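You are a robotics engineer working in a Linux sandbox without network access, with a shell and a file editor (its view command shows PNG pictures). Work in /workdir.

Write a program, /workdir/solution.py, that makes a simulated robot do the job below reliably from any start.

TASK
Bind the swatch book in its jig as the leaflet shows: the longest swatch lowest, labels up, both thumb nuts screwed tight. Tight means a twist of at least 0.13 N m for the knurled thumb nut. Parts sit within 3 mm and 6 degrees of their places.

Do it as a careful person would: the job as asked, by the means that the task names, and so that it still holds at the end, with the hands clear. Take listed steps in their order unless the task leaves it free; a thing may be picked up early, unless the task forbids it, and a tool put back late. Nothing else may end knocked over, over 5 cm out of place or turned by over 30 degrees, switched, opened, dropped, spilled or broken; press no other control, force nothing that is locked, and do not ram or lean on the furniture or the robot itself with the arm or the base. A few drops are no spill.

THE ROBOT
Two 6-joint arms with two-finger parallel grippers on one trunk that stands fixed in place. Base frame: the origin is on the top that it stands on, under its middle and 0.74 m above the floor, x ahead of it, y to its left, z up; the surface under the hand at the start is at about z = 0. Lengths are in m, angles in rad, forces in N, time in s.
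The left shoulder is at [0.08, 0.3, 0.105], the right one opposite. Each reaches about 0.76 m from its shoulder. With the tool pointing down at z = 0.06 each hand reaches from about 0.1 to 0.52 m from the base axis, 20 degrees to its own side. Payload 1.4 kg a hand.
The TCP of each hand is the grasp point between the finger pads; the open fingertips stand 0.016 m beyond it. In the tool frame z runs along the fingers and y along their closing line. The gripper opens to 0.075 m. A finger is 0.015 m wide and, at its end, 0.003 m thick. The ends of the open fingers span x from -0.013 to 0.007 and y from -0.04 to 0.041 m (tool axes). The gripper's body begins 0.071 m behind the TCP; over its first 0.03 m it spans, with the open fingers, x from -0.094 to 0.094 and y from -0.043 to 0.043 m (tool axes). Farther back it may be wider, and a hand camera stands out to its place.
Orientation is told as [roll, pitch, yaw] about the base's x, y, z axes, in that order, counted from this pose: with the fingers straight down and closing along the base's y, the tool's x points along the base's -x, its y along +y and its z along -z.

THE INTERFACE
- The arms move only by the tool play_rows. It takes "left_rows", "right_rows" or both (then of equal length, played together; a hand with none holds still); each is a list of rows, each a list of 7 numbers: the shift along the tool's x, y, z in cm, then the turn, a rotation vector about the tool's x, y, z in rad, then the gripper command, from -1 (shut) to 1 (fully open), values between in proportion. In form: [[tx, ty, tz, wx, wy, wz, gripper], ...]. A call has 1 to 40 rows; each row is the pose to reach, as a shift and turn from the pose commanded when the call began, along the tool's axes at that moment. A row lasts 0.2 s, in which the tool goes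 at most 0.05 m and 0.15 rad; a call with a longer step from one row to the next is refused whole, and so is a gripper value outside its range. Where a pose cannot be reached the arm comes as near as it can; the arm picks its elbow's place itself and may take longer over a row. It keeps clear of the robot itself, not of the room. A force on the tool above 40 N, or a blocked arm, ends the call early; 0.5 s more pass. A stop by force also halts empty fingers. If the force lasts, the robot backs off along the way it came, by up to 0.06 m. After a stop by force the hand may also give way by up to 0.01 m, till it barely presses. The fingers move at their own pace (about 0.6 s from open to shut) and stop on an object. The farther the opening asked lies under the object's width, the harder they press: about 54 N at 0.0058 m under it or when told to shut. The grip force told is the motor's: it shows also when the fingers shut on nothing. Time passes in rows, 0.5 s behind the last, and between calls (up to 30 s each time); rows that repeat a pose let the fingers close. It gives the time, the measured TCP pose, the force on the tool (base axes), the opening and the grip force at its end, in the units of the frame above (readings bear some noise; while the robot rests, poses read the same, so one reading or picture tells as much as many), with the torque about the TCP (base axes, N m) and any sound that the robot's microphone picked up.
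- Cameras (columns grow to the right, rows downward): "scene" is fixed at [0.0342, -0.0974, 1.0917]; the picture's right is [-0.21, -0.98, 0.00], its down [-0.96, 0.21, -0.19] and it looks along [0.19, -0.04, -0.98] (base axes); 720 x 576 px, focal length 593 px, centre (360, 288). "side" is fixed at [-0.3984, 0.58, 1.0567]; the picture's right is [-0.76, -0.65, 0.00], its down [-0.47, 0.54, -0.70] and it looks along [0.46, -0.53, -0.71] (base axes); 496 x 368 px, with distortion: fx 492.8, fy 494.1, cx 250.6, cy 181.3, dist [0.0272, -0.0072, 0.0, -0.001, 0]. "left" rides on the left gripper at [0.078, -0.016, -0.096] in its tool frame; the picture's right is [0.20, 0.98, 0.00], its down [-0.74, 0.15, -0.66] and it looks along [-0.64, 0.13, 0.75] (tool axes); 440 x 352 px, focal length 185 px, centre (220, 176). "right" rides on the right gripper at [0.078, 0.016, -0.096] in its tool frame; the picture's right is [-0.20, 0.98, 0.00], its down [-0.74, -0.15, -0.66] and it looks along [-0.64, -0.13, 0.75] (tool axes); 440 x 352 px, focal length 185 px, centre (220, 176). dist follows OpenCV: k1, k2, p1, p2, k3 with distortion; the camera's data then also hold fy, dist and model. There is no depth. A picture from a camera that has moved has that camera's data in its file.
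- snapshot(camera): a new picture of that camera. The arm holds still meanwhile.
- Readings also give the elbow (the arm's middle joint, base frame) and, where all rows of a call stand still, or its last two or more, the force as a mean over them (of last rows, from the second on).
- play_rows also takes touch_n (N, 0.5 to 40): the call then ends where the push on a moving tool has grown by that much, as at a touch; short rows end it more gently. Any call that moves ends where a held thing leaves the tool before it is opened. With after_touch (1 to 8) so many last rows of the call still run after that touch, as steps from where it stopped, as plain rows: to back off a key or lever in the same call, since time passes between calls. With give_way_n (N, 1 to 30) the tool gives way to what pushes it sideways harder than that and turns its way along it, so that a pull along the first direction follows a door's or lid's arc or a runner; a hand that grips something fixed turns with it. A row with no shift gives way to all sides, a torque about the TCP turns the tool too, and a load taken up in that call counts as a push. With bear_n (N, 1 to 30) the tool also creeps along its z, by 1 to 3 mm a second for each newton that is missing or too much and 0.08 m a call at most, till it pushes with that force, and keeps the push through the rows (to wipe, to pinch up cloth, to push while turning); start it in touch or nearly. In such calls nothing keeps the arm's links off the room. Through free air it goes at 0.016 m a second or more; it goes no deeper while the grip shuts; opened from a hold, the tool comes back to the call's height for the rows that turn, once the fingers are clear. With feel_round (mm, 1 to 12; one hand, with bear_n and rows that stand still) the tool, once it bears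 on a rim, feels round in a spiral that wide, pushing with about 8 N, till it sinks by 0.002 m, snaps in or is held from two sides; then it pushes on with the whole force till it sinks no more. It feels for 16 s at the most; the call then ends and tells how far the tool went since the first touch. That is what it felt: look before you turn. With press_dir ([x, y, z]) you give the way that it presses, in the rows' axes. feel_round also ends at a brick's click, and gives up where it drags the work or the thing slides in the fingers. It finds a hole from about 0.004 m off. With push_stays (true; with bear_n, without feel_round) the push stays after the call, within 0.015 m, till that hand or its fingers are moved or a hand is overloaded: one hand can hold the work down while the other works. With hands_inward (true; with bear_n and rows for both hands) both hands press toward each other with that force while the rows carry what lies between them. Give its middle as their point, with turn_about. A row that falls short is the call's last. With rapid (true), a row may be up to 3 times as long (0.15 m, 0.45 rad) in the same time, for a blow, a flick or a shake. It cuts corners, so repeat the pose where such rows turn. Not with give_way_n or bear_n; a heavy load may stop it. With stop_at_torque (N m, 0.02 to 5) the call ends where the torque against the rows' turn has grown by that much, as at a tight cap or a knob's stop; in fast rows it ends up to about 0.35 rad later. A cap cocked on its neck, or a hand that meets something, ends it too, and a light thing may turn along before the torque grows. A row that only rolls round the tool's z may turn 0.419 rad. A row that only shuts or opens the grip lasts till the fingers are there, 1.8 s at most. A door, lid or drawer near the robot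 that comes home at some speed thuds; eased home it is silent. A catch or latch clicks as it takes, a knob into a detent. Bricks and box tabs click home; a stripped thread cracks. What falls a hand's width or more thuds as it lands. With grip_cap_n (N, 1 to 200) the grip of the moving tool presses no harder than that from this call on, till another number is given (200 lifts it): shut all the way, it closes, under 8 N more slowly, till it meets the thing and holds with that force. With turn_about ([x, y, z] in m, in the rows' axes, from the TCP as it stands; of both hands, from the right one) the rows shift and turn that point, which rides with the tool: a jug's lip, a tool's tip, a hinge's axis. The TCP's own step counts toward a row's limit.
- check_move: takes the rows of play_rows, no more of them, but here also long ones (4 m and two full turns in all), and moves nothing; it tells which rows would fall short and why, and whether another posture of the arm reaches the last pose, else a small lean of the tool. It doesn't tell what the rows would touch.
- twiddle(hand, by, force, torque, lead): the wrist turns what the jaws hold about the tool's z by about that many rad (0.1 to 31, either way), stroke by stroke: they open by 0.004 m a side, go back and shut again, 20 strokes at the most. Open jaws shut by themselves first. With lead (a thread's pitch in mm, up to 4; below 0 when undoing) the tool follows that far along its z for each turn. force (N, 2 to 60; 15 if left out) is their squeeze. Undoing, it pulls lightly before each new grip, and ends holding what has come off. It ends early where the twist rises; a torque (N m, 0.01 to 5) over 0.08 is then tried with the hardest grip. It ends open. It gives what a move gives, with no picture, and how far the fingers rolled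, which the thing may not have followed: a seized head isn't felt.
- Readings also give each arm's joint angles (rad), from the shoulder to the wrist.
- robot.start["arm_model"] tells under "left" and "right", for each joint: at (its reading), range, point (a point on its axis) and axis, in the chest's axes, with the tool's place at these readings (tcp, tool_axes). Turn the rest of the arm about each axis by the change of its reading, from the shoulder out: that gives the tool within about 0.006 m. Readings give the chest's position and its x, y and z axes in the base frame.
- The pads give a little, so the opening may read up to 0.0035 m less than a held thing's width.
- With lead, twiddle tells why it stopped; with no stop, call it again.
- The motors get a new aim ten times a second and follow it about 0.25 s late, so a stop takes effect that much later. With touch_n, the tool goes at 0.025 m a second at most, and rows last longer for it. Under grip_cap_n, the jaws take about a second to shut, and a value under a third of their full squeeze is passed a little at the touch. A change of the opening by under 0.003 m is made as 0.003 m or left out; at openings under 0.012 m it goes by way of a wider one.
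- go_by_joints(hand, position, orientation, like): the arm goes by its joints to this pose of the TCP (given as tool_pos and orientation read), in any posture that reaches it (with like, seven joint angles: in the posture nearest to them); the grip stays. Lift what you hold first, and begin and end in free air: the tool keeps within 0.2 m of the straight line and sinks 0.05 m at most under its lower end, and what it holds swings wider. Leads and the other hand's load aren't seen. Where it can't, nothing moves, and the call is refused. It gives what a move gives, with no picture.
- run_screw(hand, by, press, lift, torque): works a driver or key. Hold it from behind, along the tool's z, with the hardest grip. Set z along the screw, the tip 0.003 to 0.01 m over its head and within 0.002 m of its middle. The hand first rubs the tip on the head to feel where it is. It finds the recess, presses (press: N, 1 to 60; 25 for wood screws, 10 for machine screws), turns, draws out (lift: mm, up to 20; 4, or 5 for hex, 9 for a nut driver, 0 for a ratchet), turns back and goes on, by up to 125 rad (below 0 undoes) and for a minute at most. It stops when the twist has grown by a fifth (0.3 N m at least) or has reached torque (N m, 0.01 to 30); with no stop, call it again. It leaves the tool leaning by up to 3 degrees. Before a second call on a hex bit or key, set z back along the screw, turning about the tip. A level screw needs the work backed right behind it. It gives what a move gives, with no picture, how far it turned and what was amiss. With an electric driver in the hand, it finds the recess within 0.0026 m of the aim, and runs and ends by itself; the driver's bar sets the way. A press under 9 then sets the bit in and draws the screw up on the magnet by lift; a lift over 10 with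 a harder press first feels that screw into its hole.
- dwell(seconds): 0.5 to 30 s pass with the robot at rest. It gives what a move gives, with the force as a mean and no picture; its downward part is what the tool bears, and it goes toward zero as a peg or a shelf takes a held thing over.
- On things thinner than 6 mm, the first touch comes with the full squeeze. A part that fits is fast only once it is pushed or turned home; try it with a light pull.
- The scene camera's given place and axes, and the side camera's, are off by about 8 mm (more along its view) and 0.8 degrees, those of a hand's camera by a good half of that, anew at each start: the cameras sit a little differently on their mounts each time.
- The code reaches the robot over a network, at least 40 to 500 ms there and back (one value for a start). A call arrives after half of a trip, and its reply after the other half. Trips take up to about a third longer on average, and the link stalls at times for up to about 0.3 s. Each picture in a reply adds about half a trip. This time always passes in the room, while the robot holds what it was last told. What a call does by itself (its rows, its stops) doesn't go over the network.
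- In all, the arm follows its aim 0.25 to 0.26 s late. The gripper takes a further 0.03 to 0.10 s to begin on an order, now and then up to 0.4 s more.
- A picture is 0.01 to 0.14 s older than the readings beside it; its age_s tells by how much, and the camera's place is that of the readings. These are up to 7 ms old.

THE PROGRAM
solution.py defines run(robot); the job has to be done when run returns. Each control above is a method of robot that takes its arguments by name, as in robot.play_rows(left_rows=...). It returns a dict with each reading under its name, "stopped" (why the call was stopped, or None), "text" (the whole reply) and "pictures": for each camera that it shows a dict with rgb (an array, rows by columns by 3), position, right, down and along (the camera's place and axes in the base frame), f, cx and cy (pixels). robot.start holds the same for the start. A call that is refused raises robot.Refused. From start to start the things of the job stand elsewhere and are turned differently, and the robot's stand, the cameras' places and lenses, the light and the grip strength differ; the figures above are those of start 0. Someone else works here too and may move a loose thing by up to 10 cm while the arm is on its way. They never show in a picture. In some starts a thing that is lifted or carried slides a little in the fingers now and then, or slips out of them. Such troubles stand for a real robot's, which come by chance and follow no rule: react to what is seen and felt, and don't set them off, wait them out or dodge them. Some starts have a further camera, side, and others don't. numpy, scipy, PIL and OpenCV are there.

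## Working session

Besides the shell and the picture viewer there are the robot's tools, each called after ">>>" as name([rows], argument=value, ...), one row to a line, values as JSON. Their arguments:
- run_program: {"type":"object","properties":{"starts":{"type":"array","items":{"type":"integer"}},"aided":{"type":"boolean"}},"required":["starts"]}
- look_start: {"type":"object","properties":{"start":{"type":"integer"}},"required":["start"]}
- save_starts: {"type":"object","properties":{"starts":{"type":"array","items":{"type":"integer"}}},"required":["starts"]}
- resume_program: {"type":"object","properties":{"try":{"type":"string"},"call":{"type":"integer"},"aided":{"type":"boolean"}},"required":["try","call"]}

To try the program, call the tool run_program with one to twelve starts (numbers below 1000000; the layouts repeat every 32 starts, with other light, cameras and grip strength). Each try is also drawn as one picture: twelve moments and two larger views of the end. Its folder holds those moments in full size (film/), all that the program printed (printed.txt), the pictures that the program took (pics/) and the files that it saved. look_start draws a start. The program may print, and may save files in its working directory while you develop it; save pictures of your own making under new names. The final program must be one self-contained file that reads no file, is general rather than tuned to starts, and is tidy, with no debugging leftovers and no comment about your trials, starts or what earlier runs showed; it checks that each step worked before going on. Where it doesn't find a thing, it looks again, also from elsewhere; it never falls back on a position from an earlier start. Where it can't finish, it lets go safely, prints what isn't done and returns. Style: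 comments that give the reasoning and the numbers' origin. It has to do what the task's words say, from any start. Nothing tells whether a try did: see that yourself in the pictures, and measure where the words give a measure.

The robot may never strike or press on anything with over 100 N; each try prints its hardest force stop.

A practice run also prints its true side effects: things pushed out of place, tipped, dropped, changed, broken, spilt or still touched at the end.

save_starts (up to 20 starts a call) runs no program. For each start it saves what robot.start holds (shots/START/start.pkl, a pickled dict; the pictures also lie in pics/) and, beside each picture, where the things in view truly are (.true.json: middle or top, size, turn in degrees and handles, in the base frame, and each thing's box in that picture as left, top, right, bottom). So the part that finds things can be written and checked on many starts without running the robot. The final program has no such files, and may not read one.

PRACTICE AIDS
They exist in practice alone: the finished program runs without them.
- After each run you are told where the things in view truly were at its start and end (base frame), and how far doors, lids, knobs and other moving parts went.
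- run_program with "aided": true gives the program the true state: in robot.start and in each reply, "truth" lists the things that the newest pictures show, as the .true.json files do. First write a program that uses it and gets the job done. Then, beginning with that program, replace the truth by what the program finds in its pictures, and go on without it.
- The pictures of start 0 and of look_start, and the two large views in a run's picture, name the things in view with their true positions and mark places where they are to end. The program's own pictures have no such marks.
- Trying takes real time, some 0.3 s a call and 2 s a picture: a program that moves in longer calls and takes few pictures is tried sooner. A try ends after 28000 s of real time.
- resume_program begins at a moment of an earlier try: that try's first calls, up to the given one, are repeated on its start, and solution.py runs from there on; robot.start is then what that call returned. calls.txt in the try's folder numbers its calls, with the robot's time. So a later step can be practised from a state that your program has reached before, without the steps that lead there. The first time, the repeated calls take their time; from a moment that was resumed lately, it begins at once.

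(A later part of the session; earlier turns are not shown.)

View /workdir/v/a.png

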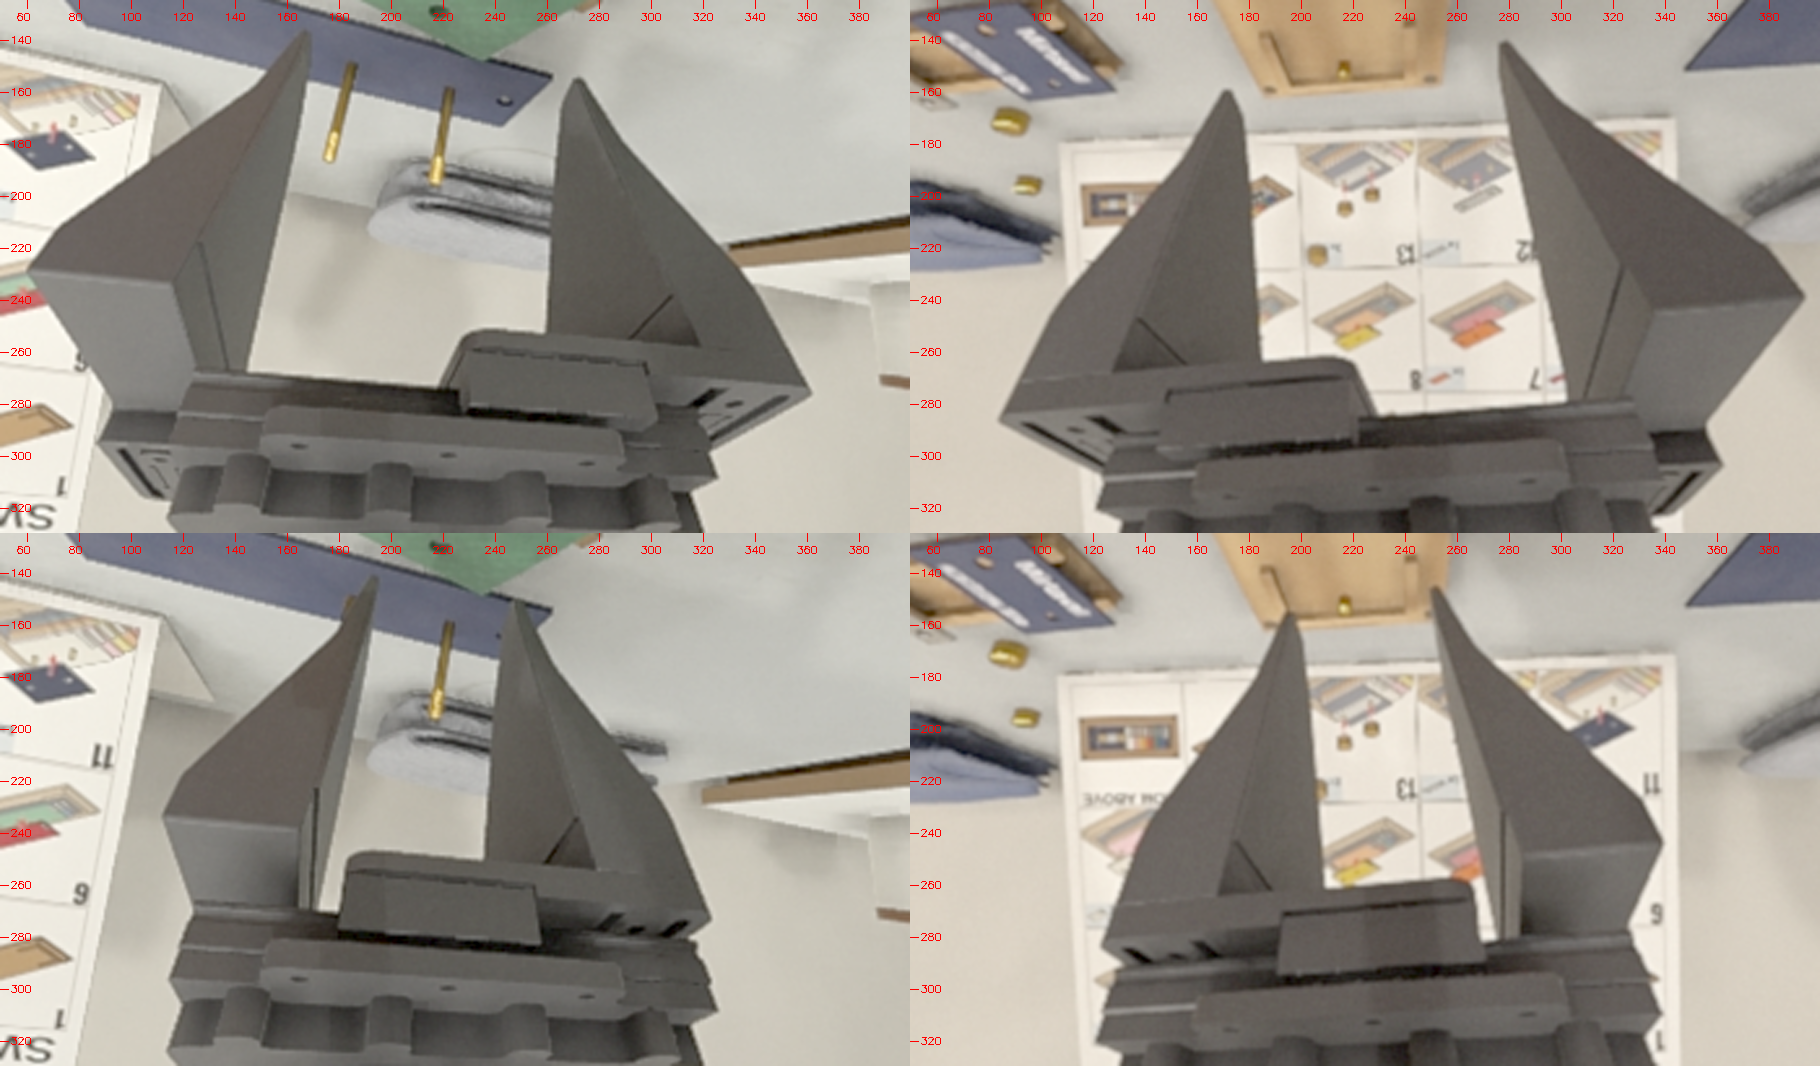

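View /workdir/runs/008_start0/film.png

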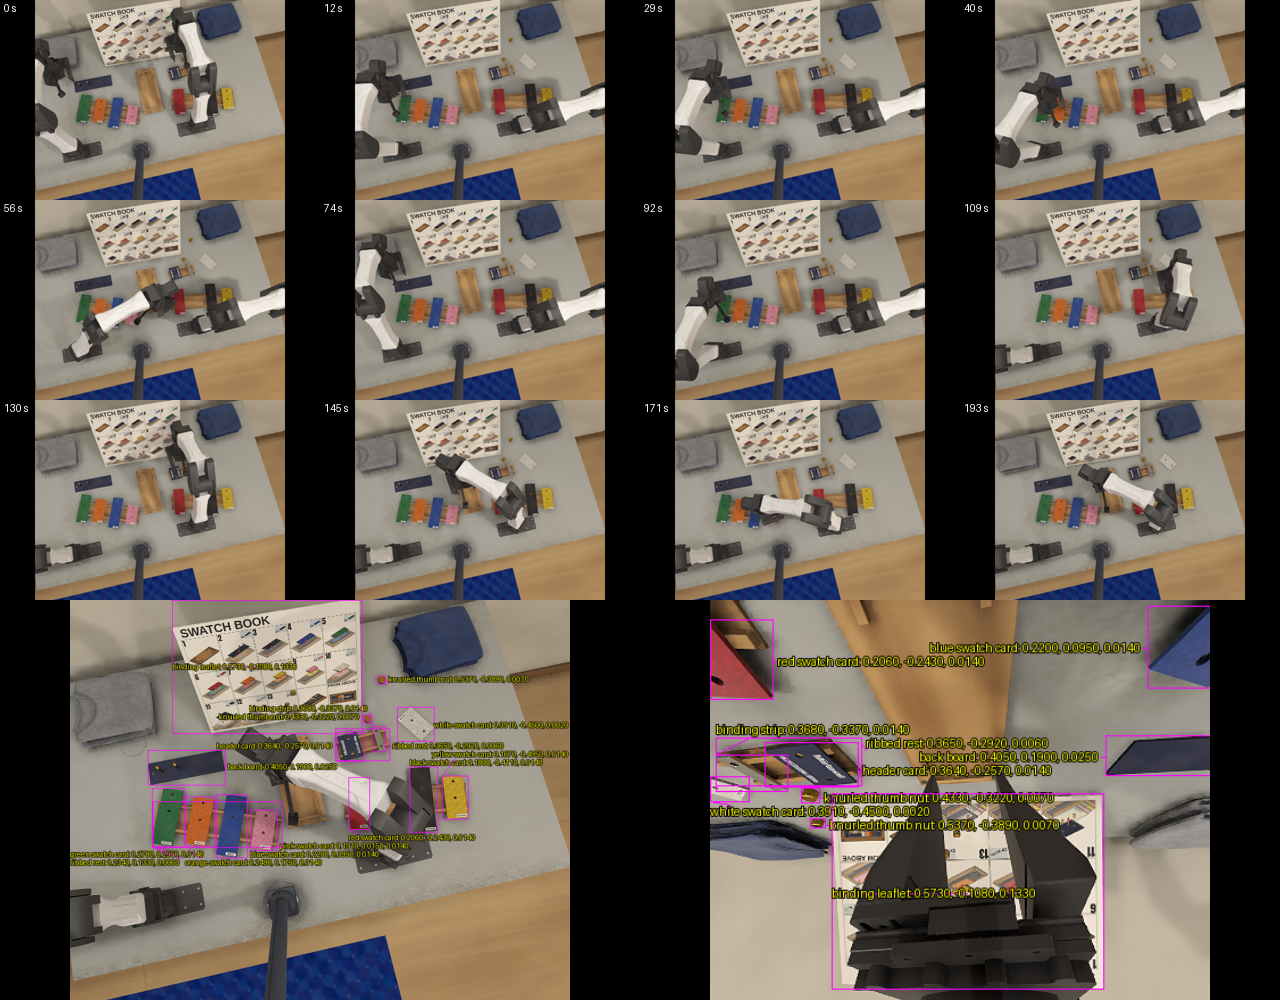

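```bash
cd /workdir; ls; ls src runs; cat src/kin1.py; cat src/kin0.py; cat solution.py
```

```text
ba.pkl
ba.py
crop.py
kfit.py
mont.py
ortho.py
pics
runs
shots
solution.py
src
start0
v
zoom.py
runs:
003_start0
004_start0
005_start0
006_start0
007_start0
008_start0

src:
kin0.py
kin1.py
import numpy as np, time, pickle, cv2
from math import sin,cos,atan2,hypot,acos,asin,pi
from scipy.spatial.transform import Rotation as Rot
R0=np.diag([-1.,1.,-1.])
def Rof(o): return Rot.from_euler('xyz',o).as_matrix()@R0
def oof(R): return Rot.from_matrix(R@R0).as_euler('xyz')
def rv(w): return cv2.Rodrigues(np.asarray(w,float))[0]
def lg(R): return Rot.from_matrix(R).as_rotvec()
def Rx(a): c,s=cos(a),sin(a); return np.array([[1,0,0],[0,c,-s],[0,s,c]])
def Ry(a): c,s=cos(a),sin(a); return np.array([[c,0,s],[0,1,0],[-s,0,c]])
def Rz(a): c,s=cos(a),sin(a); return np.array([[c,-s,0],[s,c,0],[0,0,1]])
def TT(R,p):
    T=np.eye(4);T[:3,:3]=R;T[:3,3]=p;return T
def inv(T): return TT(T[:3,:3].T,-T[:3,:3].T@T[:3,3])
M=np.array([[0,0,1.],[0,1,0],[-1,0,0]])
LO=np.array([-2.58,-1.536,-1.536,-1.536,-1.536,-2.059]);HI=np.array([2.58,2.059,1.483,1.536,1.536,2.059])
FORE=hypot(.245,.06);BEND=atan2(.06,.245)
def fk(side,a):
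    R=Rz(a[0]); p=np.array([.06,.3*side,.105])+R[:,0]*.02
    R=R@Ry(a[1]); p=p+R[:,2]*.264
    R=R@Ry(a[2]); p=p+R@[.245,0,.06]
    R=R@Ry(a[3]); p=p+R[:,0]*.074
    R=R@Rz(a[4])@Rx(a[5])@M
    return TT(R,p+R@[.044,0,.1663])
def ik(side,T):
    R=T[:3,:3]; w=T[:3,3]-R@[.044,0,.1663]-[.06,.3*side,.105]
    a0=atan2(w[1],w[0]); L=Rz(-a0)@R@M.T
    a4=asin(np.clip(L[1,0],-1,1)); pit=atan2(-L[2,0],L[0,0]); a5=atan2(-L[1,2],L[1,1])
    r=hypot(w[0],w[1])-.02-.074*cos(pit); z=w[2]+.074*sin(pit); d=hypot(r,z)
    if d>.264+FORE-1e-3 or d<0.05: return None
    up=atan2(z,r)+acos((.264**2+d*d-FORE**2)/(2*.264*d))
    fo=atan2(z-.264*sin(up),r-.264*cos(up))
    a1=pi/2-up; a2=BEND-fo-a1
    return np.array([a0,a1,a2,pit-a1-a2,a4,a5])
import numpy as np, time, pickle
from scipy.spatial.transform import Rotation as Rot
R0=np.diag([-1.,1.,-1.])
def Rof(o): return Rot.from_euler('xyz',o).as_matrix()@R0
def oof(R): return Rot.from_matrix(R@R0).as_euler('xyz')
def rv(w): return Rot.from_rotvec(w).as_matrix()
def lg(R): return Rot.from_matrix(R).as_rotvec()
J=[0,1,3,4,5,6]
class Kin:
    def __init__(s,start,h):
        m=start['arm_model'][h]; c=np.array(start['chest position'])
        s.at=np.array(m['at'])[J]; s.pt=np.array(m['point'])[J]+c; s.ax=np.array(m['axis'])[J]; s.ax/=np.linalg.norm(s.ax,axis=1)[:,None]
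        s.p=np.array(m['tcp'])+c; s.R=Rot.from_matrix(np.array(m['tool_axes']).T).as_matrix(); s.rng=np.array(m['range'])[J]
    def fk(s,q,jac=False):
        R=np.eye(3); t=np.zeros(3); A=[];P=[]
        for i in range(6):
            A.append(R@s.ax[i]); P.append(R@s.pt[i]+t)
            Ri=rv(s.ax[i]*(q[i]-s.at[i])); t=t+R@(s.pt[i]-Ri@s.pt[i]); R=R@Ri
        p=R@s.p+t; Rt=R@s.R
        if jac:
            A=np.array(A);P=np.array(P); return p,Rt,np.vstack([np.cross(A,p-P).T,A.T])
        return p,Rt
    def ik(s,p,R,q):
        q=np.array(q,float)
        for k in range(50):
            p0,Ra,Jm=s.fk(q,True); e=np.r_[p-p0,lg(R@Ra.T)]
            if np.abs(e).max()<1e-7: break
            d=np.linalg.solve(Jm.T@Jm+1e-6*np.eye(6),Jm.T@e); q+=d*min(1,0.3/np.abs(d).max())
        return q
class Arm:
    def __init__(s,robot,h):
        s.r=robot;s.h=h;s.k=Kin(robot.start,h); s.upd(robot.start); s.g=1
    def upd(s,r):
        s.last=r; s.p=np.array(r[s.h+'_tool_pos']); s.R=Rof(r[s.h+'_orientation']); s.qr=np.array(r[s.h+'_joint angles'])[J]; s.q=s.k.ik(s.p,s.R,s.qr); s.F=np.array(r[s.h+'_ft_force']); s.T=np.array(r[s.h+'_wrist_torque'])
    def go(s,p,o):
        r=s.r.go_by_joints(hand=s.h,position=list(map(float,p)),orientation=list(map(float,o))); s.upd(r); s.cp=np.array(p,float); s.cR=Rof(o); s.qc=s.k.ik(s.cp,s.cR,s.q); return r
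    def rows(s,poses,**kw):
        rows=[[*map(float,s.cR.T@(p-s.cp)*100),*map(float,lg(s.cR.T@R)),s.g] for p,R in poses]
        r=s.r.play_rows(**{s.h+'_rows':rows},**kw); s.upd(r); s.cp,s.cR=poses[-1]; s.qc=s.k.ik(s.cp,s.cR,s.q); return r
    def qrows(s,qs,**kw): return s.rows([s.k.fk(q) for q in qs],**kw)
import numpy as np, time, pickle
from scipy.spatial.transform import Rotation as Rot
R0=np.diag([-1.,1.,-1.])
def Rof(o): return Rot.from_euler('xyz',o).as_matrix()@R0
def oof(R): return Rot.from_matrix(R@R0).as_euler('xyz')
def rv(w): return Rot.from_rotvec(w).as_matrix()
def lg(R): return Rot.from_matrix(R).as_rotvec()
J=[0,1,3,4,5,6]
class Kin:
    def __init__(s,start,h):
        m=start['arm_model'][h]; c=np.array(start['chest position'])
        s.at=np.array(m['at'])[J]; s.pt=np.array(m['point'])[J]+c; s.ax=np.array(m['axis'])[J]; s.ax/=np.linalg.norm(s.ax,axis=1)[:,None]
        s.p=np.array(m['tcp'])+c; s.R=Rot.from_matrix(np.array(m['tool_axes']).T).as_matrix(); s.rng=np.array(m['range'])[J]
    def fk(s,q,jac=False):
        R=np.eye(3); t=np.zeros(3); A=[];P=[]
        for i in range(6):
            A.append(R@s.ax[i]); P.append(R@s.pt[i]+t)
            Ri=rv(s.ax[i]*(q[i]-s.at[i])); t=t+R@(s.pt[i]-Ri@s.pt[i]); R=R@Ri
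        p=R@s.p+t; Rt=R@s.R
        if jac:
            A=np.array(A);P=np.array(P); return p,Rt,np.vstack([np.cross(A,p-P).T,A.T])
        return p,Rt
    def ik(s,p,R,q):
        q=np.array(q,float)
        for k in range(50):
            p0,Ra,Jm=s.fk(q,True); e=np.r_[p-p0,lg(R@Ra.T)]
            if np.abs(e).max()<1e-7: break
            d=np.linalg.solve(Jm.T@Jm+1e-6*np.eye(6),Jm.T@e); q+=d*min(1,0.3/np.abs(d).max())
        return q
class Arm:
    def __init__(s,robot,h):
        s.r=robot;s.h=h;s.k=Kin(robot.start,h); s.upd(robot.start); s.g=1
    def upd(s,r):
        s.last=r; s.p=np.array(r[s.h+'_tool_pos']); s.R=Rof(r[s.h+'_orientation']); s.qr=np.array(r[s.h+'_joint angles'])[J]; s.q=s.k.ik(s.p,s.R,s.qr); s.F=np.array(r[s.h+'_ft_force']); s.T=np.array(r[s.h+'_wrist_torque'])
    def go(s,p,o):
        r=s.r.go_by_joints(hand=s.h,position=list(map(float,p)),orientation=list(map(float,o))); s.upd(r); s.cp=np.array(p,float); s.cR=Rof(o); s.qc=s.k.ik(s.cp,s.cR,s.q); return r
    def rows(s,poses,**kw):
        rows=[[*map(float,s.cR.T@(p-s.cp)*100),*map(float,lg(s.cR.T@R)),s.g] for p,R in poses]
        r=s.r.play_rows(**{s.h+'_rows':rows},**kw); s.upd(r); s.cp,s.cR=poses[-1]; s.qc=s.k.ik(s.cp,s.cR,s.q); return r
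    def qrows(s,qs,**kw): return s.rows([s.k.fk(q) for q in qs],**kw)
def run(robot):
    log=[]
    L=Arm(robot,'left');Rr=Arm(robot,'right')
    def snap(a,tag,cams=None):
        a.rows([(a.cp,a.cR)]*2)
        for c in cams or [a.h]:
            r=robot.snapshot(camera=c); log.append(dict(tag=tag,h=a.h,cam=c,pic=r['pictures'][c],read=a.last,qc=a.qc,q=a.q,truth=r['truth']))
    def goto(a,p,o):
        try: a.go(p,o); return True
        except robot.Refused as e: print('refused',p,o,e); return False
    goto(L,[0.08,0.62,0.16],[0,-0.4,1.5]); goto(Rr,[0.08,-0.62,0.16],[0,-0.4,-1.5]); snap(L,'scene',['scene','side'])
    for p,o in [([0.3,0.25,0.10],[0,0,0]),([0.3,0.25,0.10],[0,0,-1]),([0.3,0.25,0.10],[0,0,1]),([0.3,0.25,0.10],[0,0,0]),([0.3,0.25,0.10],[0,-0.4,0]),([0.3,0.25,0.10],[0.3,0,0]),([0.3,0.25,0.10],[-0.3,0,0]),
                ([0.25,0.18,0.15],[0,0,0]),([0.25,0.18,0.06],[0,0,0]),([0.22,0.08,0.08],[0,0,-0.3]),([0.28,0.0,0.10],[0,-0.2,0]),([0.35,0.05,0.10],[0,-0.2,-0.5]),([0.2,-0.1,0.10],[0,-0.1,-1.2]),
                ([0.40,0.15,0.10],[0,0,-1.57]),([0.405,0.17,0.075],[0,0,-1.57]),([0.405,0.25,0.075],[0,0,1.57]),([0.44,0.25,0.08],[0,0,0]),([0.46,0.25,0.04],[0,0,0]),([0.46,0.25,0.09],[0,0,0]),([0.33,0.24,0.09],[0,-0.3,0]),([0.33,0.24,0.05],[0,-0.5,0])]:
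        if goto(L,p,o): snap(L,'v')
    L.g=-1; L.rows([(L.cp,L.cR)]*5); snap(L,'shut',['left','side']); L.g=0; L.rows([(L.cp,L.cR)]*5); snap(L,'half')
    goto(L,[0.3,0.3,0.14],[0,-0.2,0]);goto(L,[0.08,0.62,0.16],[0,-0.4,1.5])
    for p,o in [([0.25,-0.42,0.10],[0,0,0]),([0.22,-0.41,0.05],[0,0,-0.15]),([0.25,-0.25,0.10],[0,0,0]),([0.25,-0.25,0.10],[0,0,1]),([0.25,-0.25,0.10],[0,0,-1]),([0.25,-0.25,0.10],[0,0,0]),([0.38,-0.29,0.06],[0,0,0]),([0.40,-0.30,0.04],[0,0,0]),([0.42,-0.44,0.05],[0,0,0]),([0.40,-0.36,0.1],[0,0,-1]),
                ([0.33,-0.08,0.15],[0,-0.2,0]),([0.26,-0.08,0.13],[0,0,0]),([0.22,-0.08,0.05],[0,0,0]),([0.20,-0.08,0.04],[0,0,0]),([0.41,-0.08,0.04],[0,0,0]),([0.36,-0.08,0.08],[0,0,0]),([0.30,-0.06,0.10],[0,0,1.57]),([0.36,-0.03,0.05],[0,0,1.57]),([0.2,-0.03,0.05],[0,0,1.57]),([0.24,0.08,0.10],[0,-0.2,0]),([0.3,-0.08,0.1],[0,-0.4,0])]:
        if goto(Rr,p,o): snap(Rr,'v')
    Rr.g=-1; Rr.rows([(Rr.cp,Rr.cR)]*5); snap(Rr,'shut',['right','side','scene']); Rr.g=0; Rr.rows([(Rr.cp,Rr.cR)]*5); snap(Rr,'half')
    pickle.dump(log,open('log.pkl','wb'))
```

View /workdir/start0/pics/000_scene.png

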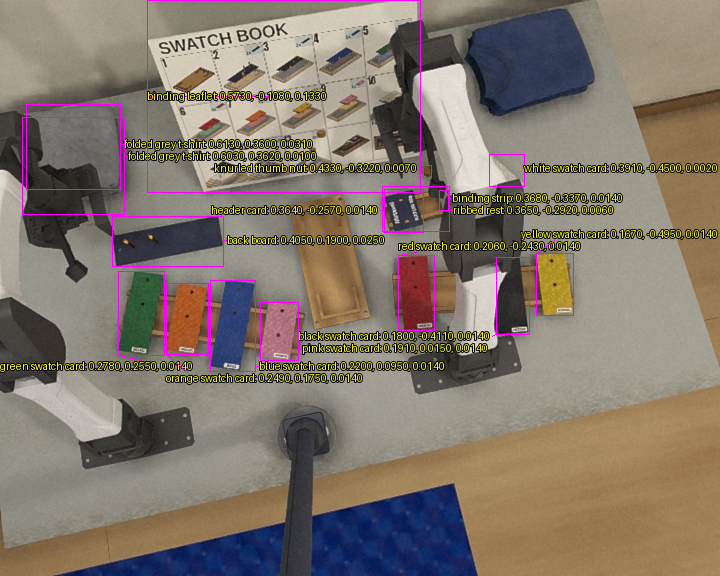

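```bash
cd /workdir; cat ba.py; cat kfit.py; cat mont.py ortho.py zoom.py crop.py
```

```text
exec(open('src/kin1.py').read())
import sys
from scipy.optimize import least_squares
from scipy.sparse import lil_matrix
from mont import mont
np.set_printoptions(precision=2,suppress=True,linewidth=200)
log=[e for e in pickle.load(open('runs/008_start0/log.pkl','rb')) if e['tag']=='v']
S=dict(s=46,r=3.5,e=35,eb=58,ph=48.5,pr=3.7,tb=3,jl=244,jw=104,jt=6,sx=113,sy=45,sr=4,fi=103,fw=31.5,fo=108,fwo=37,fl=61,fh=12,he=35.5,hr=3.5,sr2=3.5,nr=9.7,nh=13,bias=0,pin=94,pinh=16,pinr=2,tip=50,tipr=1.7,jl2=244)
SN=list(S)
LEN=dict(black=172,blue=160,green=148,red=136,orange=124,yellow=112,pink=100,white=88)
COL=dict(black=(50,48,48),blue=(45,70,140),green=(50,110,60),red=(150,45,50),orange=(205,105,45),yellow=(190,155,35),pink=(205,125,145),board=(55,58,82),header=(60,60,85),jig=(170,120,65))
obj={}
for t in log[0]['truth']+log[-1]['truth']+log[27]['truth']:
    n=t['name'].split()[0]; c=np.array(t['centre'])*1e3; y=np.radians(t['yaw']+90)
    if n in LEN:
        o=LEN[n]/2-35; obj[n]=[c[0]+o*cos(y),c[1]+o*sin(y),y]
    if n=='back': obj['board']=[c[0]+43*cos(y),c[1]+43*sin(y),y]
    if n=='header': obj[n]=[c[0],c[1],y]
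    if n=='binding' and 'strip' in t['name']: obj['strip']=[c[0],c[1],y]
    if n=='knurled' and c[0]<500: obj['nut']=[c[0],c[1],0]
obj['jig']=[302,-97,0]
ON=list(obj); O0=np.array([obj[n] for n in ON])
def seg(a,b,z0,z1,n,mode='sil'):
    a=np.array(a,float);b=np.array(b,float); t=(np.arange(n)+.5)/n*0.94+0.03; P=a+(b-a)*t[:,None]; d=(b-a)/np.linalg.norm(b-a)
    return np.c_[P,np.full(n,z0),np.full(n,z1),np.tile([d[1],-d[0]],(n,1)),np.full(n,{'sil':0,'top':1,'free':2}[mode])]
def rect(x0,x1,y0,y1,z0,z1,nl,nw,mode='sil'):
    return np.vstack([seg((x0,y0),(x1,y0),z0,z1,nl,mode),seg((x1,y0),(x1,y1),z0,z1,nw,mode),seg((x1,y1),(x0,y1),z0,z1,nl,mode),seg((x0,y1),(x0,y0),z0,z1,nw,mode)])
def circ(x,y,r,z0,z1,n,sg=1,mode='top'):
    a=np.arange(n)*2*pi/n; return np.c_[x+r*np.cos(a),y+r*np.sin(a),np.full(n,z0),np.full(n,z1),sg*np.cos(a),sg*np.sin(a),np.full(n,{'sil':0,'top':1,'free':2}[mode])]
def model(n,s):
    h=s['s']/2
    if n in LEN:
        z=0 if n=='white' else 12
        m=[rect(s['e']-LEN[n],s['e'],-27,27,z,z+4,24,10,'free')]
        if n not in('black','blue'): m+=[circ(h,0,s['r'],z,z+4,12,-1),circ(-h,0,s['r'],z,z+4,12,-1)]
    elif n=='board': m=[rect(s['eb']-202,s['eb'],-30,30,0,s['tb'],30,10),circ(s['ph'],0,s['pr'],0,s['tb'],12,-1,'free'),circ(h,0,s['tipr'],s['tip'],s['tip'],8),circ(-h,0,s['tipr'],s['tip'],s['tip'],8)]
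    elif n=='header': m=[rect(s['he']-71,s['he'],-28,28,12,15,12,10),circ(h,0,s['hr'],12,15,12,-1,'free'),circ(-h,0,s['hr'],12,15,12,-1,'free')]
    elif n=='strip': m=[rect(-34,34,-9,9,12,16,12,4,'free'),circ(h,0,s['sr2'],12,16,12,-1),circ(-h,0,s['sr2'],12,16,12,-1)]
    elif n=='nut': m=[circ(0,0,s['nr'],0,s['nh'],24,1,'sil')]
    elif n=='jig':
        m=[rect(-s['jl2']/2,s['jl']/2,-s['jw']/2,s['jw']/2,0,s['jt'],30,14)]+[circ(a*s['sx'],b*s['sy'],s['sr'],s['jt'],s['jt']+0.3,10) for a in(1,-1) for b in (1,-1)]
        for a in (1,-1):
            P=np.array([(s['fl'],-s['fwo']),(s['fo'],-s['fwo']),(s['fo'],s['fwo']),(s['fl'],s['fwo']),(s['fl'],s['fw']),(s['fi'],s['fw']),(s['fi'],-s['fw']),(s['fl'],-s['fw'])])*a
            m+=[seg(P[i],P[(i+1)%8],s['jt'],s['fh'],k,'top') for i,k in enumerate((6,8,6,2,6,8,6,2))]
    return np.vstack(m)
def world(n,s,o):
    m=model(n,s); c,sn=cos(o[2]),sin(o[2]); R=np.array([[c,-sn],[sn,c]])
    return m[:,:2]@R.T+o[:2],m[:,2],m[:,3],m[:,4:6]@R.T,m[:,6]
def allw(s,O):
    W=[world(n,s,o) for n,o in zip(ON,O)]
    return [np.concatenate([w[i] for w in W]) for i in range(5)]+[np.concatenate([np.full(len(w[0]),k) for k,w in enumerate(W)])]
def proj(C,X,f=185.1):
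    Y=(X-C[:3,3])@C[:3,:3]; return np.c_[f*Y[:,0]/np.maximum(Y[:,2],1)+219.5,f*Y[:,1]/np.maximum(Y[:,2],1)+175.5],Y[:,2]
def cam(C0,d): return TT(rv(d[3:]/200)@C0[:3,:3],C0[:3,3]+d[:3])
masks={}
for h in('left','right'):
    m=np.percentile([e['pic']['rgb'].max(2) for e in log if e['h']==h],85,axis=0)<100
    n,l=cv2.connectedComponents(m.astype(np.uint8)); masks[h]=cv2.dilate((l==l[330,220]).astype(np.uint8),np.ones((11,11)))
for e in log:
    p=e['pic']; e['C0']=TT(Rot.from_matrix(np.array([p['right'],p['down'],p['along']]).T).as_matrix(),np.array(p['position'])*1e3); e['im']=p['rgb'].astype(np.float32)
def samp(im,u): 
    u=u.astype(np.float32); return cv2.remap(im,u[...,0].reshape(len(u),-1),u[...,1].reshape(len(u),-1),cv2.INTER_LINEAR,borderMode=cv2.BORDER_REPLICATE).reshape(u.shape[:-1]+im.shape[2:])
def pts(C,W):
    P,z0,z1,N,mode,oid=W; face=((C[:2,3]-P)*N).sum(1)>0
    z=np.where(face&(mode==0),z0,z1); X=np.c_[P,z]; u,d=proj(C,X); u2,_=proj(C,X+np.c_[-N[:,1],N[:,0],0*z]*0.2); u3,_=proj(C,X+np.c_[N,0*z]*0.2)
    t=u2-u; t/=np.linalg.norm(t,axis=1)[:,None]+1e-9; n=np.c_[t[:,1],-t[:,0]]; n*=np.sign(((u3-u)*n).sum(1))[:,None]
    ok=(d>30)&(d<330)&(u[:,0]>4)&(u[:,0]<435)&(u[:,1]>4)&(u[:,1]<347)&~(face&(mode==2))
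    return u,n,ok,face
def measure(e,C,W,K):
    u,n,ok,face=pts(C,W); ok[ok]&=masks[e['h']][u[ok,1].astype(int),u[ok,0].astype(int)]==0
    i=np.where(ok)[0]; u=u[i];n=n[i]; k=np.arange(-K-2.5,K+2.51,0.5); t=np.c_[-n[:,1],n[:,0]]
    pr=sum(samp(e['im'],u[:,None]+k[None,:,None]*n[:,None]+j*t[:,None]) for j in(-.7,0,.7))/3
    g=np.linalg.norm(pr[:,4:]-pr[:,:-4],axis=2); kk=k[2:-2]; b=np.argmax(g*np.exp(-.5*(kk/K)**2)*(abs(kk)<=K),1); 
    for _ in range(2):
        b=np.clip(b,1,len(kk)-2); r=np.arange(len(b)); b=b+np.argmax(np.c_[g[r,b-1],g[r,b],g[r,b+1]],1)-1
    good=(b>0)&(b<len(kk)-1); b=np.clip(b,1,len(kk)-2); a0,a1,a2=g[r,b-1],g[r,b],g[r,b+1]
    off=kk[b]+0.25*(a0-a2)/np.minimum(a0-2*a1+a2,-1e-3); good&=(a1>18)&(a1>=a0)&(a1>=a2)
    lin=pr**2.2; ii=np.clip(b[:,None]+2+np.arange(-5,6),0,len(k)-1); w=lin[r[:,None],ii]; A=w[:,:2].mean(1);Bc=w[:,-2:].mean(1); dv=(Bc-A)/(A+Bc+20**2.2)**2
    sc=(w*dv[:,None]).sum(2); gg=sc[:,2:]-sc[:,:-2]; gg=np.maximum(gg-0.35*gg.max(1)[:,None],0); off=(gg*k[ii][:,1:-1]).sum(1)/(gg.sum(1)+1e-12); good&=gg.sum(1)>1e-9
    lum=(pr[r,b+4]-pr[r,b]).sum(1)/(pr[r,b+4]+pr[r,b]).sum(1)
    return dict(i=i[good],m=(u+off[:,None]*n)[good],n=n[good],face=face[i][good],lum=lum[good])
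def resid(C,W,m,bias):
    P,z0,z1,N,mode,oid=W; i=m['i']; z=np.where(m['face']&(mode[i]==0),z0[i],z1[i]); u,_=proj(C,np.c_[P[i],z]); return ((u-m['m'])*m['n']).sum(1)+bias*m['lum']
def coarse(e,W,d0):
    P,z0,z1,N,mode,oid=W; sel=np.array([ON[k] in COL for k in oid])&(mode!=1); col=np.array([COL[ON[k]] for k in oid[sel]],float)
    Xi=np.c_[P-N*4,z1][sel];Xo=np.c_[P+N*5,z0][sel]; im=cv2.GaussianBlur(e['im'],(0,0),1.5); best=(-1,None)
    def score(d):
        C=cam(e['C0'],d); ui,di=proj(C,Xi);uo,_=proj(C,Xo); ok=(di>30)&(di<330)&(ui>0).all(1)&(ui<[439,351]).all(1); ok[ok]&=masks[e['h']][ui[ok,1].astype(int),ui[ok,0].astype(int)]==0
        if ok.sum()<3: return -1
        f=lambda u:np.exp(-(((np.log(samp(im,u[ok][:,None])[:,0]+10)-np.log(col[ok]+10))@np.array([[.6,1,0],[.6,-1,1],[.6,0,-1]])*[.8,4,4])**2).sum(1)/2)
        return (f(ui)-f(uo)).sum()
    rng=np.random.default_rng(0); d=d0.copy(); s=score(d)
    for it in range(1200):
        d2=d+rng.normal(size=6)*rng.choice([1,2,4,8]); s2=score(d2)-0.003*(d2**2).sum()
        if s2>s: d,s=d2,s2
    return d
if __name__=='__main__':
  try: x=pickle.load(open('ba.pkl','rb'))['x']; sched=[7,6,5,4,3,2,2,1.5]
  except: 
    W=allw(S,O0); D=np.array([coarse(e,W,np.zeros(6)) for e in log]); x=np.r_[[S[k] for k in SN],(O0*[1,1,100]).ravel(),D.ravel()]; sched=[6,5,4,3,2.5,2,2]
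  x0=np.r_[[S[k] for k in SN],(O0*[1,1,100]).ravel(),np.zeros(6*len(log))]; ns=len(SN);no=ns+O0.size
  sig=np.r_[np.full(ns,5.),np.tile([.5,.5,.7],len(ON)),np.full(6*len(log),30.)]; sig[ns+3*ON.index('jig'):][:3]=10
  def unp(x): return dict(zip(SN,x[:ns])),x[ns:no].reshape(-1,3)/[1,1,100],x[no:].reshape(-1,6)
  for K in sched:
    s,O,D=unp(x); W=allw(s,O); Ms=[measure(e,cam(e['C0'],d),W,K) for e,d in zip(log,D)]
    def F(x):
        s,O,D=unp(x); W=allw(s,O); return [resid(cam(e['C0'],d),W,m,s['bias']) for e,d,m in zip(log,D,Ms)]
    for it in range(3):
        rs=F(x); r=np.concatenate(rs); Jm=np.zeros((len(r),len(x))); vi=np.concatenate([np.full(len(a),k) for k,a in enumerate(rs)])
        for j in range(no):
            y=x.copy();y[j]+=.01; Jm[:,j]=(np.concatenate(F(y))-r)/.01
        for j in range(6):
            y=x.copy();y[no+j::6]+=.01; Jm[np.arange(len(r)),no+j+6*vi]=(np.concatenate(F(y))-r)/.01
        w=1/(1+(r/(K/5))**2)/.5**2; sg=sig.copy()
        if K>3: sg[:ns]=.05
        H=Jm.T@(Jm*w[:,None])+np.diag(1/sg**2); x=x-np.linalg.solve(H,Jm.T@(w*r)+(x-x0)/sg**2)
    print(K,len(r),np.median(np.abs(r)))
  s,O,D=unp(x); print({k:round(float(v),2) for k,v in s.items()}); print(dict(zip(ON,np.round(O-O0,2).tolist())))
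  cov=np.sqrt(np.diag(np.linalg.inv(H)))[no:].reshape(-1,6)
  ims=[];out=[]
  for e,d,a,c in zip(log,D,rs,cov):
    C=cam(e['C0'],d)
    out.append(dict(h=e['h'],read=e['read'],C=C,C0=e['C0'],qc=e['qc'],q=e['q'],sd=c,med=round(np.median(np.abs(a)),2)))
    im=cv2.resize(e['pic']['rgb'][...,::-1],None,fx=2,fy=2); u,n,ok,_=pts(C,W)
    for p in u[ok]: cv2.circle(im,(int(p[0]*2+1),int(p[1]*2+1)),1,(0,255,0),-1)
    ims.append(im[:450])
  pickle.dump(dict(x=x,out=out),open('ba.pkl','wb')); pickle.dump(ims,open('/tmp/ims.pkl','wb'))
exec(open('src/kin1.py').read())
from scipy.optimize import least_squares
np.set_printoptions(precision=2,suppress=True,linewidth=200)
import sys
B=pickle.load(open('ba.pkl','rb')); out=B['out']
def joints(side,a):
    R=Rz(a[0]); p=np.array([.06,.3*side,.105]); A=[R[:,2]];P=[p]; p=p+R[:,0]*.02
    R=R@Ry(a[1]); A+=[R[:,1]];P+=[p]; p=p+R[:,2]*.264
    R=R@Ry(a[2]); A+=[R[:,1]];P+=[p]; p=p+R@[.245,0,.06]
    R=R@Ry(a[3]); A+=[R[:,1]];P+=[p]; p=p+R[:,0]*.074
    R=R@Rz(a[4]); A+=[R[:,2]];P+=[p]; R=R@Rx(a[5]); A+=[R[:,0]];P+=[p]
    return np.array(A),np.array(P),R@M
def grav(side,a):
    A,P,R=joints(side,a); ms=[(1,1.4,(P[1]+P[2])/2),(2,1.0,(P[2]+P[3])/2),(3,.45,(P[3]+P[4])/2),(4,.4,P[4]+R[:,2]*.02),(5,.7,P[4]+R@[.01,0,.08])]
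    return np.array([sum(A[j]@np.cross(c-P[j],[0,0,-9.81*m]) for k,m,c in ms if k>=j) for j in range(6)])
D=np.zeros((len(out),6))
for h,side in(('left',1),('right',-1)):
    idx=[i for i,o in enumerate(out) if o['h']==h]; E=[out[i] for i in idx]
    Ts=[TT(Rof(e['read'][h+'_orientation']),e['read'][h+'_tool_pos']) for e in E]; As=[ik(side,T) for T in Ts]; G=[grav(side,a) for a in As]
    sgn=np.array([-side,1,1,1,side,-side]); Er=[(e['qc']-e['q'])*sgn for e in E]
    X0=inv(Ts[0])@TT(E[0]['C0'][:3,:3],E[0]['C0'][:3,3]/1e3)
    good=np.array([e['med']<0.2 for e in E])
    def pred(x,k):
        return TT(rv(x[27:30]*1e-3),x[24:27]*1e-3)@fk(side,As[k]+x[:6]*1e-3+x[12:18]*G[k]*1e-3+x[18:24]*1e-3*np.tanh(Er[k]/.005))@TT(rv(x[9:12]*1e-3),x[6:9]*1e-3)@X0
    def res(x):
        r=[]
        for k,e in enumerate(E):
            C=pred(x,k); r.append(np.r_[C[:3,3]*1e3-e['C'][:3,3],lg(C[:3,:3]@e['C'][:3,:3].T)*200])
        return np.array(r)
    z=[1e-3]*6
    for name,sg in(('offs',z+z+z),('base',z+z+[10]*6),('grav',[30]*6+z+[10]*6),('nobase',[30]*6+[10]*6+z),('back',[30]*6+[10]*6+[10]*6)):
        sig=np.r_[[80]*6,[10]*3,[20]*3,sg]
        f=least_squares(lambda x:np.r_[res(x)[good].ravel()/.4,x/sig],np.zeros(30)); r=res(f.x)
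        print(h,name,'off',f.x[:6],'mount',f.x[6:12],'\n   comp',f.x[12:18],'back',f.x[18:24],'base',f.x[24:],'\n   rms',np.sqrt((r[good]**2).mean(0)))
        if name=='back':
            if len(sys.argv)>1: [print(np.round(r[k],1),np.round(Er[k]*1e3).astype(int),E[k]['med']) for k in range(len(r))]
            for k,i in enumerate(idx):
                C=pred(f.x,k); D[i]=np.r_[C[:3,3]*1e3-E[k]['C0'][:3,3],lg(C[:3,:3]@E[k]['C0'][:3,:3].T)*200]
B['x'][-D.size:]=D.ravel(); pickle.dump(B,open('ba.pkl','wb'))
import sys,cv2,numpy as np
def mont(ims,cols):
    h=max(i.shape[0] for i in ims); w=max(i.shape[1] for i in ims)
    rows=(len(ims)+cols-1)//cols
    o=np.zeros((rows*h,cols*w,3),np.uint8)
    for k,i in enumerate(ims):
        o[(k//cols)*h:(k//cols)*h+i.shape[0],(k%cols)*w:(k%cols)*w+i.shape[1]]=i
    return o
if __name__=='__main__':
    out=sys.argv[1]; cols=int(sys.argv[2]); s=float(sys.argv[3])
    ims=[]
    for f in sys.argv[4:]:
        i=cv2.imread(f); i=cv2.resize(i,None,fx=s,fy=s,interpolation=cv2.INTER_AREA if s<1 else cv2.INTER_CUBIC)
        cv2.putText(i,f[-32:],(4,14),0,0.45,(0,255,255),1); ims.append(i)
    cv2.imwrite(out,mont(ims,cols))
import pickle,cv2,numpy as np,sys
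from mont import mont
def ortho(p,z=0.012,res=0.002,x0=-0.05,x1=0.7,y0=-0.75,y1=0.75):
    ys=np.arange(y1,y0,-res); xs=np.arange(x1,x0,-res)
    X,Y=np.meshgrid(xs,ys,indexing='ij')
    P=np.stack([X,Y,np.full_like(X,z)],-1)-p['position']
    d=P@p['along']; u=p['f']*(P@p['right'])/d+p['cx']; v=p['f']*(P@p['down'])/d+p['cy']
    return cv2.remap(p['rgb'][...,::-1],(u-0.5).astype(np.float32),(v-0.5).astype(np.float32),cv2.INTER_LINEAR)
if __name__=='__main__':
    ims=[]
    for s in map(int,sys.argv[2:]):
        d=pickle.load(open(f'shots/{s}/start.pkl','rb'))
        i=ortho(d['pictures']['scene'],res=0.0024).copy(); cv2.putText(i,f"{s} {list(d['pictures'])}",(4,14),0,0.45,(0,255,255),1); ims.append(i)
    cv2.imwrite(sys.argv[1],mont(ims,3))
import sys,cv2,numpy as np
from mont import mont
# zoom.py out cols size  file:cx:cy:half ...
out=sys.argv[1]; cols=int(sys.argv[2]); size=int(sys.argv[3]); ims=[]
for a in sys.argv[4:]:
    f,cx,cy,h=a.split(':'); cx,cy,h=float(cx),float(cy),float(h); im=cv2.imread(f); s=size/(2*h)
    A=np.array([[s,0,size/2-cx*s],[0,s,size/2-cy*s]]); o=cv2.warpAffine(im,A,(size,size),flags=cv2.INTER_CUBIC)
    cv2.putText(o,f.split('/')[-1],(4,14),0,0.45,(0,255,255),1); ims.append(o)
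cv2.imwrite(out,mont(ims,cols))
import sys,cv2
# crop.py in out x0 y0 x1 y1 scale
a=sys.argv
im=cv2.imread(a[1]); x0,y0,x1,y1=map(int,a[3:7]); s=float(a[7])
c=cv2.resize(im[y0:y1,x0:x1],None,fx=s,fy=s,interpolation=cv2.INTER_CUBIC)
cv2.imwrite(a[2],c)
```

```bash
cd /workdir; ls shots/0 shots/0/pics runs/008_start0 runs/008_start0/pics | head -100; python3 -c "
import json
d=json.load(open('shots/0/pics/000_scene.true.json'))
for x in d: print(x)
" 2>&1 | head -40
```

```text
runs/008_start0:
calls.txt
film
film.png
log.pkl
pics
printed.txt
solution.py

runs/008_start0/pics:
000_left.json
000_left.png
000_right.json
000_right.png
000_scene.json
000_scene.png
000_side.json
000_side.png
005_scene.json
005_scene.png
006_side.json
006_side.png
009_left.json
009_left.png
013_left.json
013_left.png
017_left.json
017_left.png
021_left.json
021_left.png
024_left.json
024_left.png
028_left.json
028_left.png
032_left.json
032_left.png
035_left.json
035_left.png
039_left.json
039_left.png
043_left.json
043_left.png
046_left.json
046_left.png
050_left.json
050_left.png
054_left.json
054_left.png
057_left.json
057_left.png
061_left.json
061_left.png
065_left.json
065_left.png
068_left.json
068_left.png
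072_left.json
072_left.png
076_left.json
076_left.png
079_left.json
079_left.png
083_left.json
083_left.png
087_left.json
087_left.png
088_side.json
088_side.png
092_left.json
092_left.png
098_right.json
098_right.png
101_right.json
101_right.png
105_right.json
105_right.png
109_right.json
109_right.png
112_right.json
112_right.png
116_right.json
116_right.png
119_right.json
119_right.png
123_right.json
123_right.png
126_right.json
126_right.png
130_right.json
130_right.png
133_right.json
133_right.png
137_right.json
137_right.png
140_right.json
140_right.png
144_right.json
144_right.png
147_right.json
147_right.png
time_s
things
```

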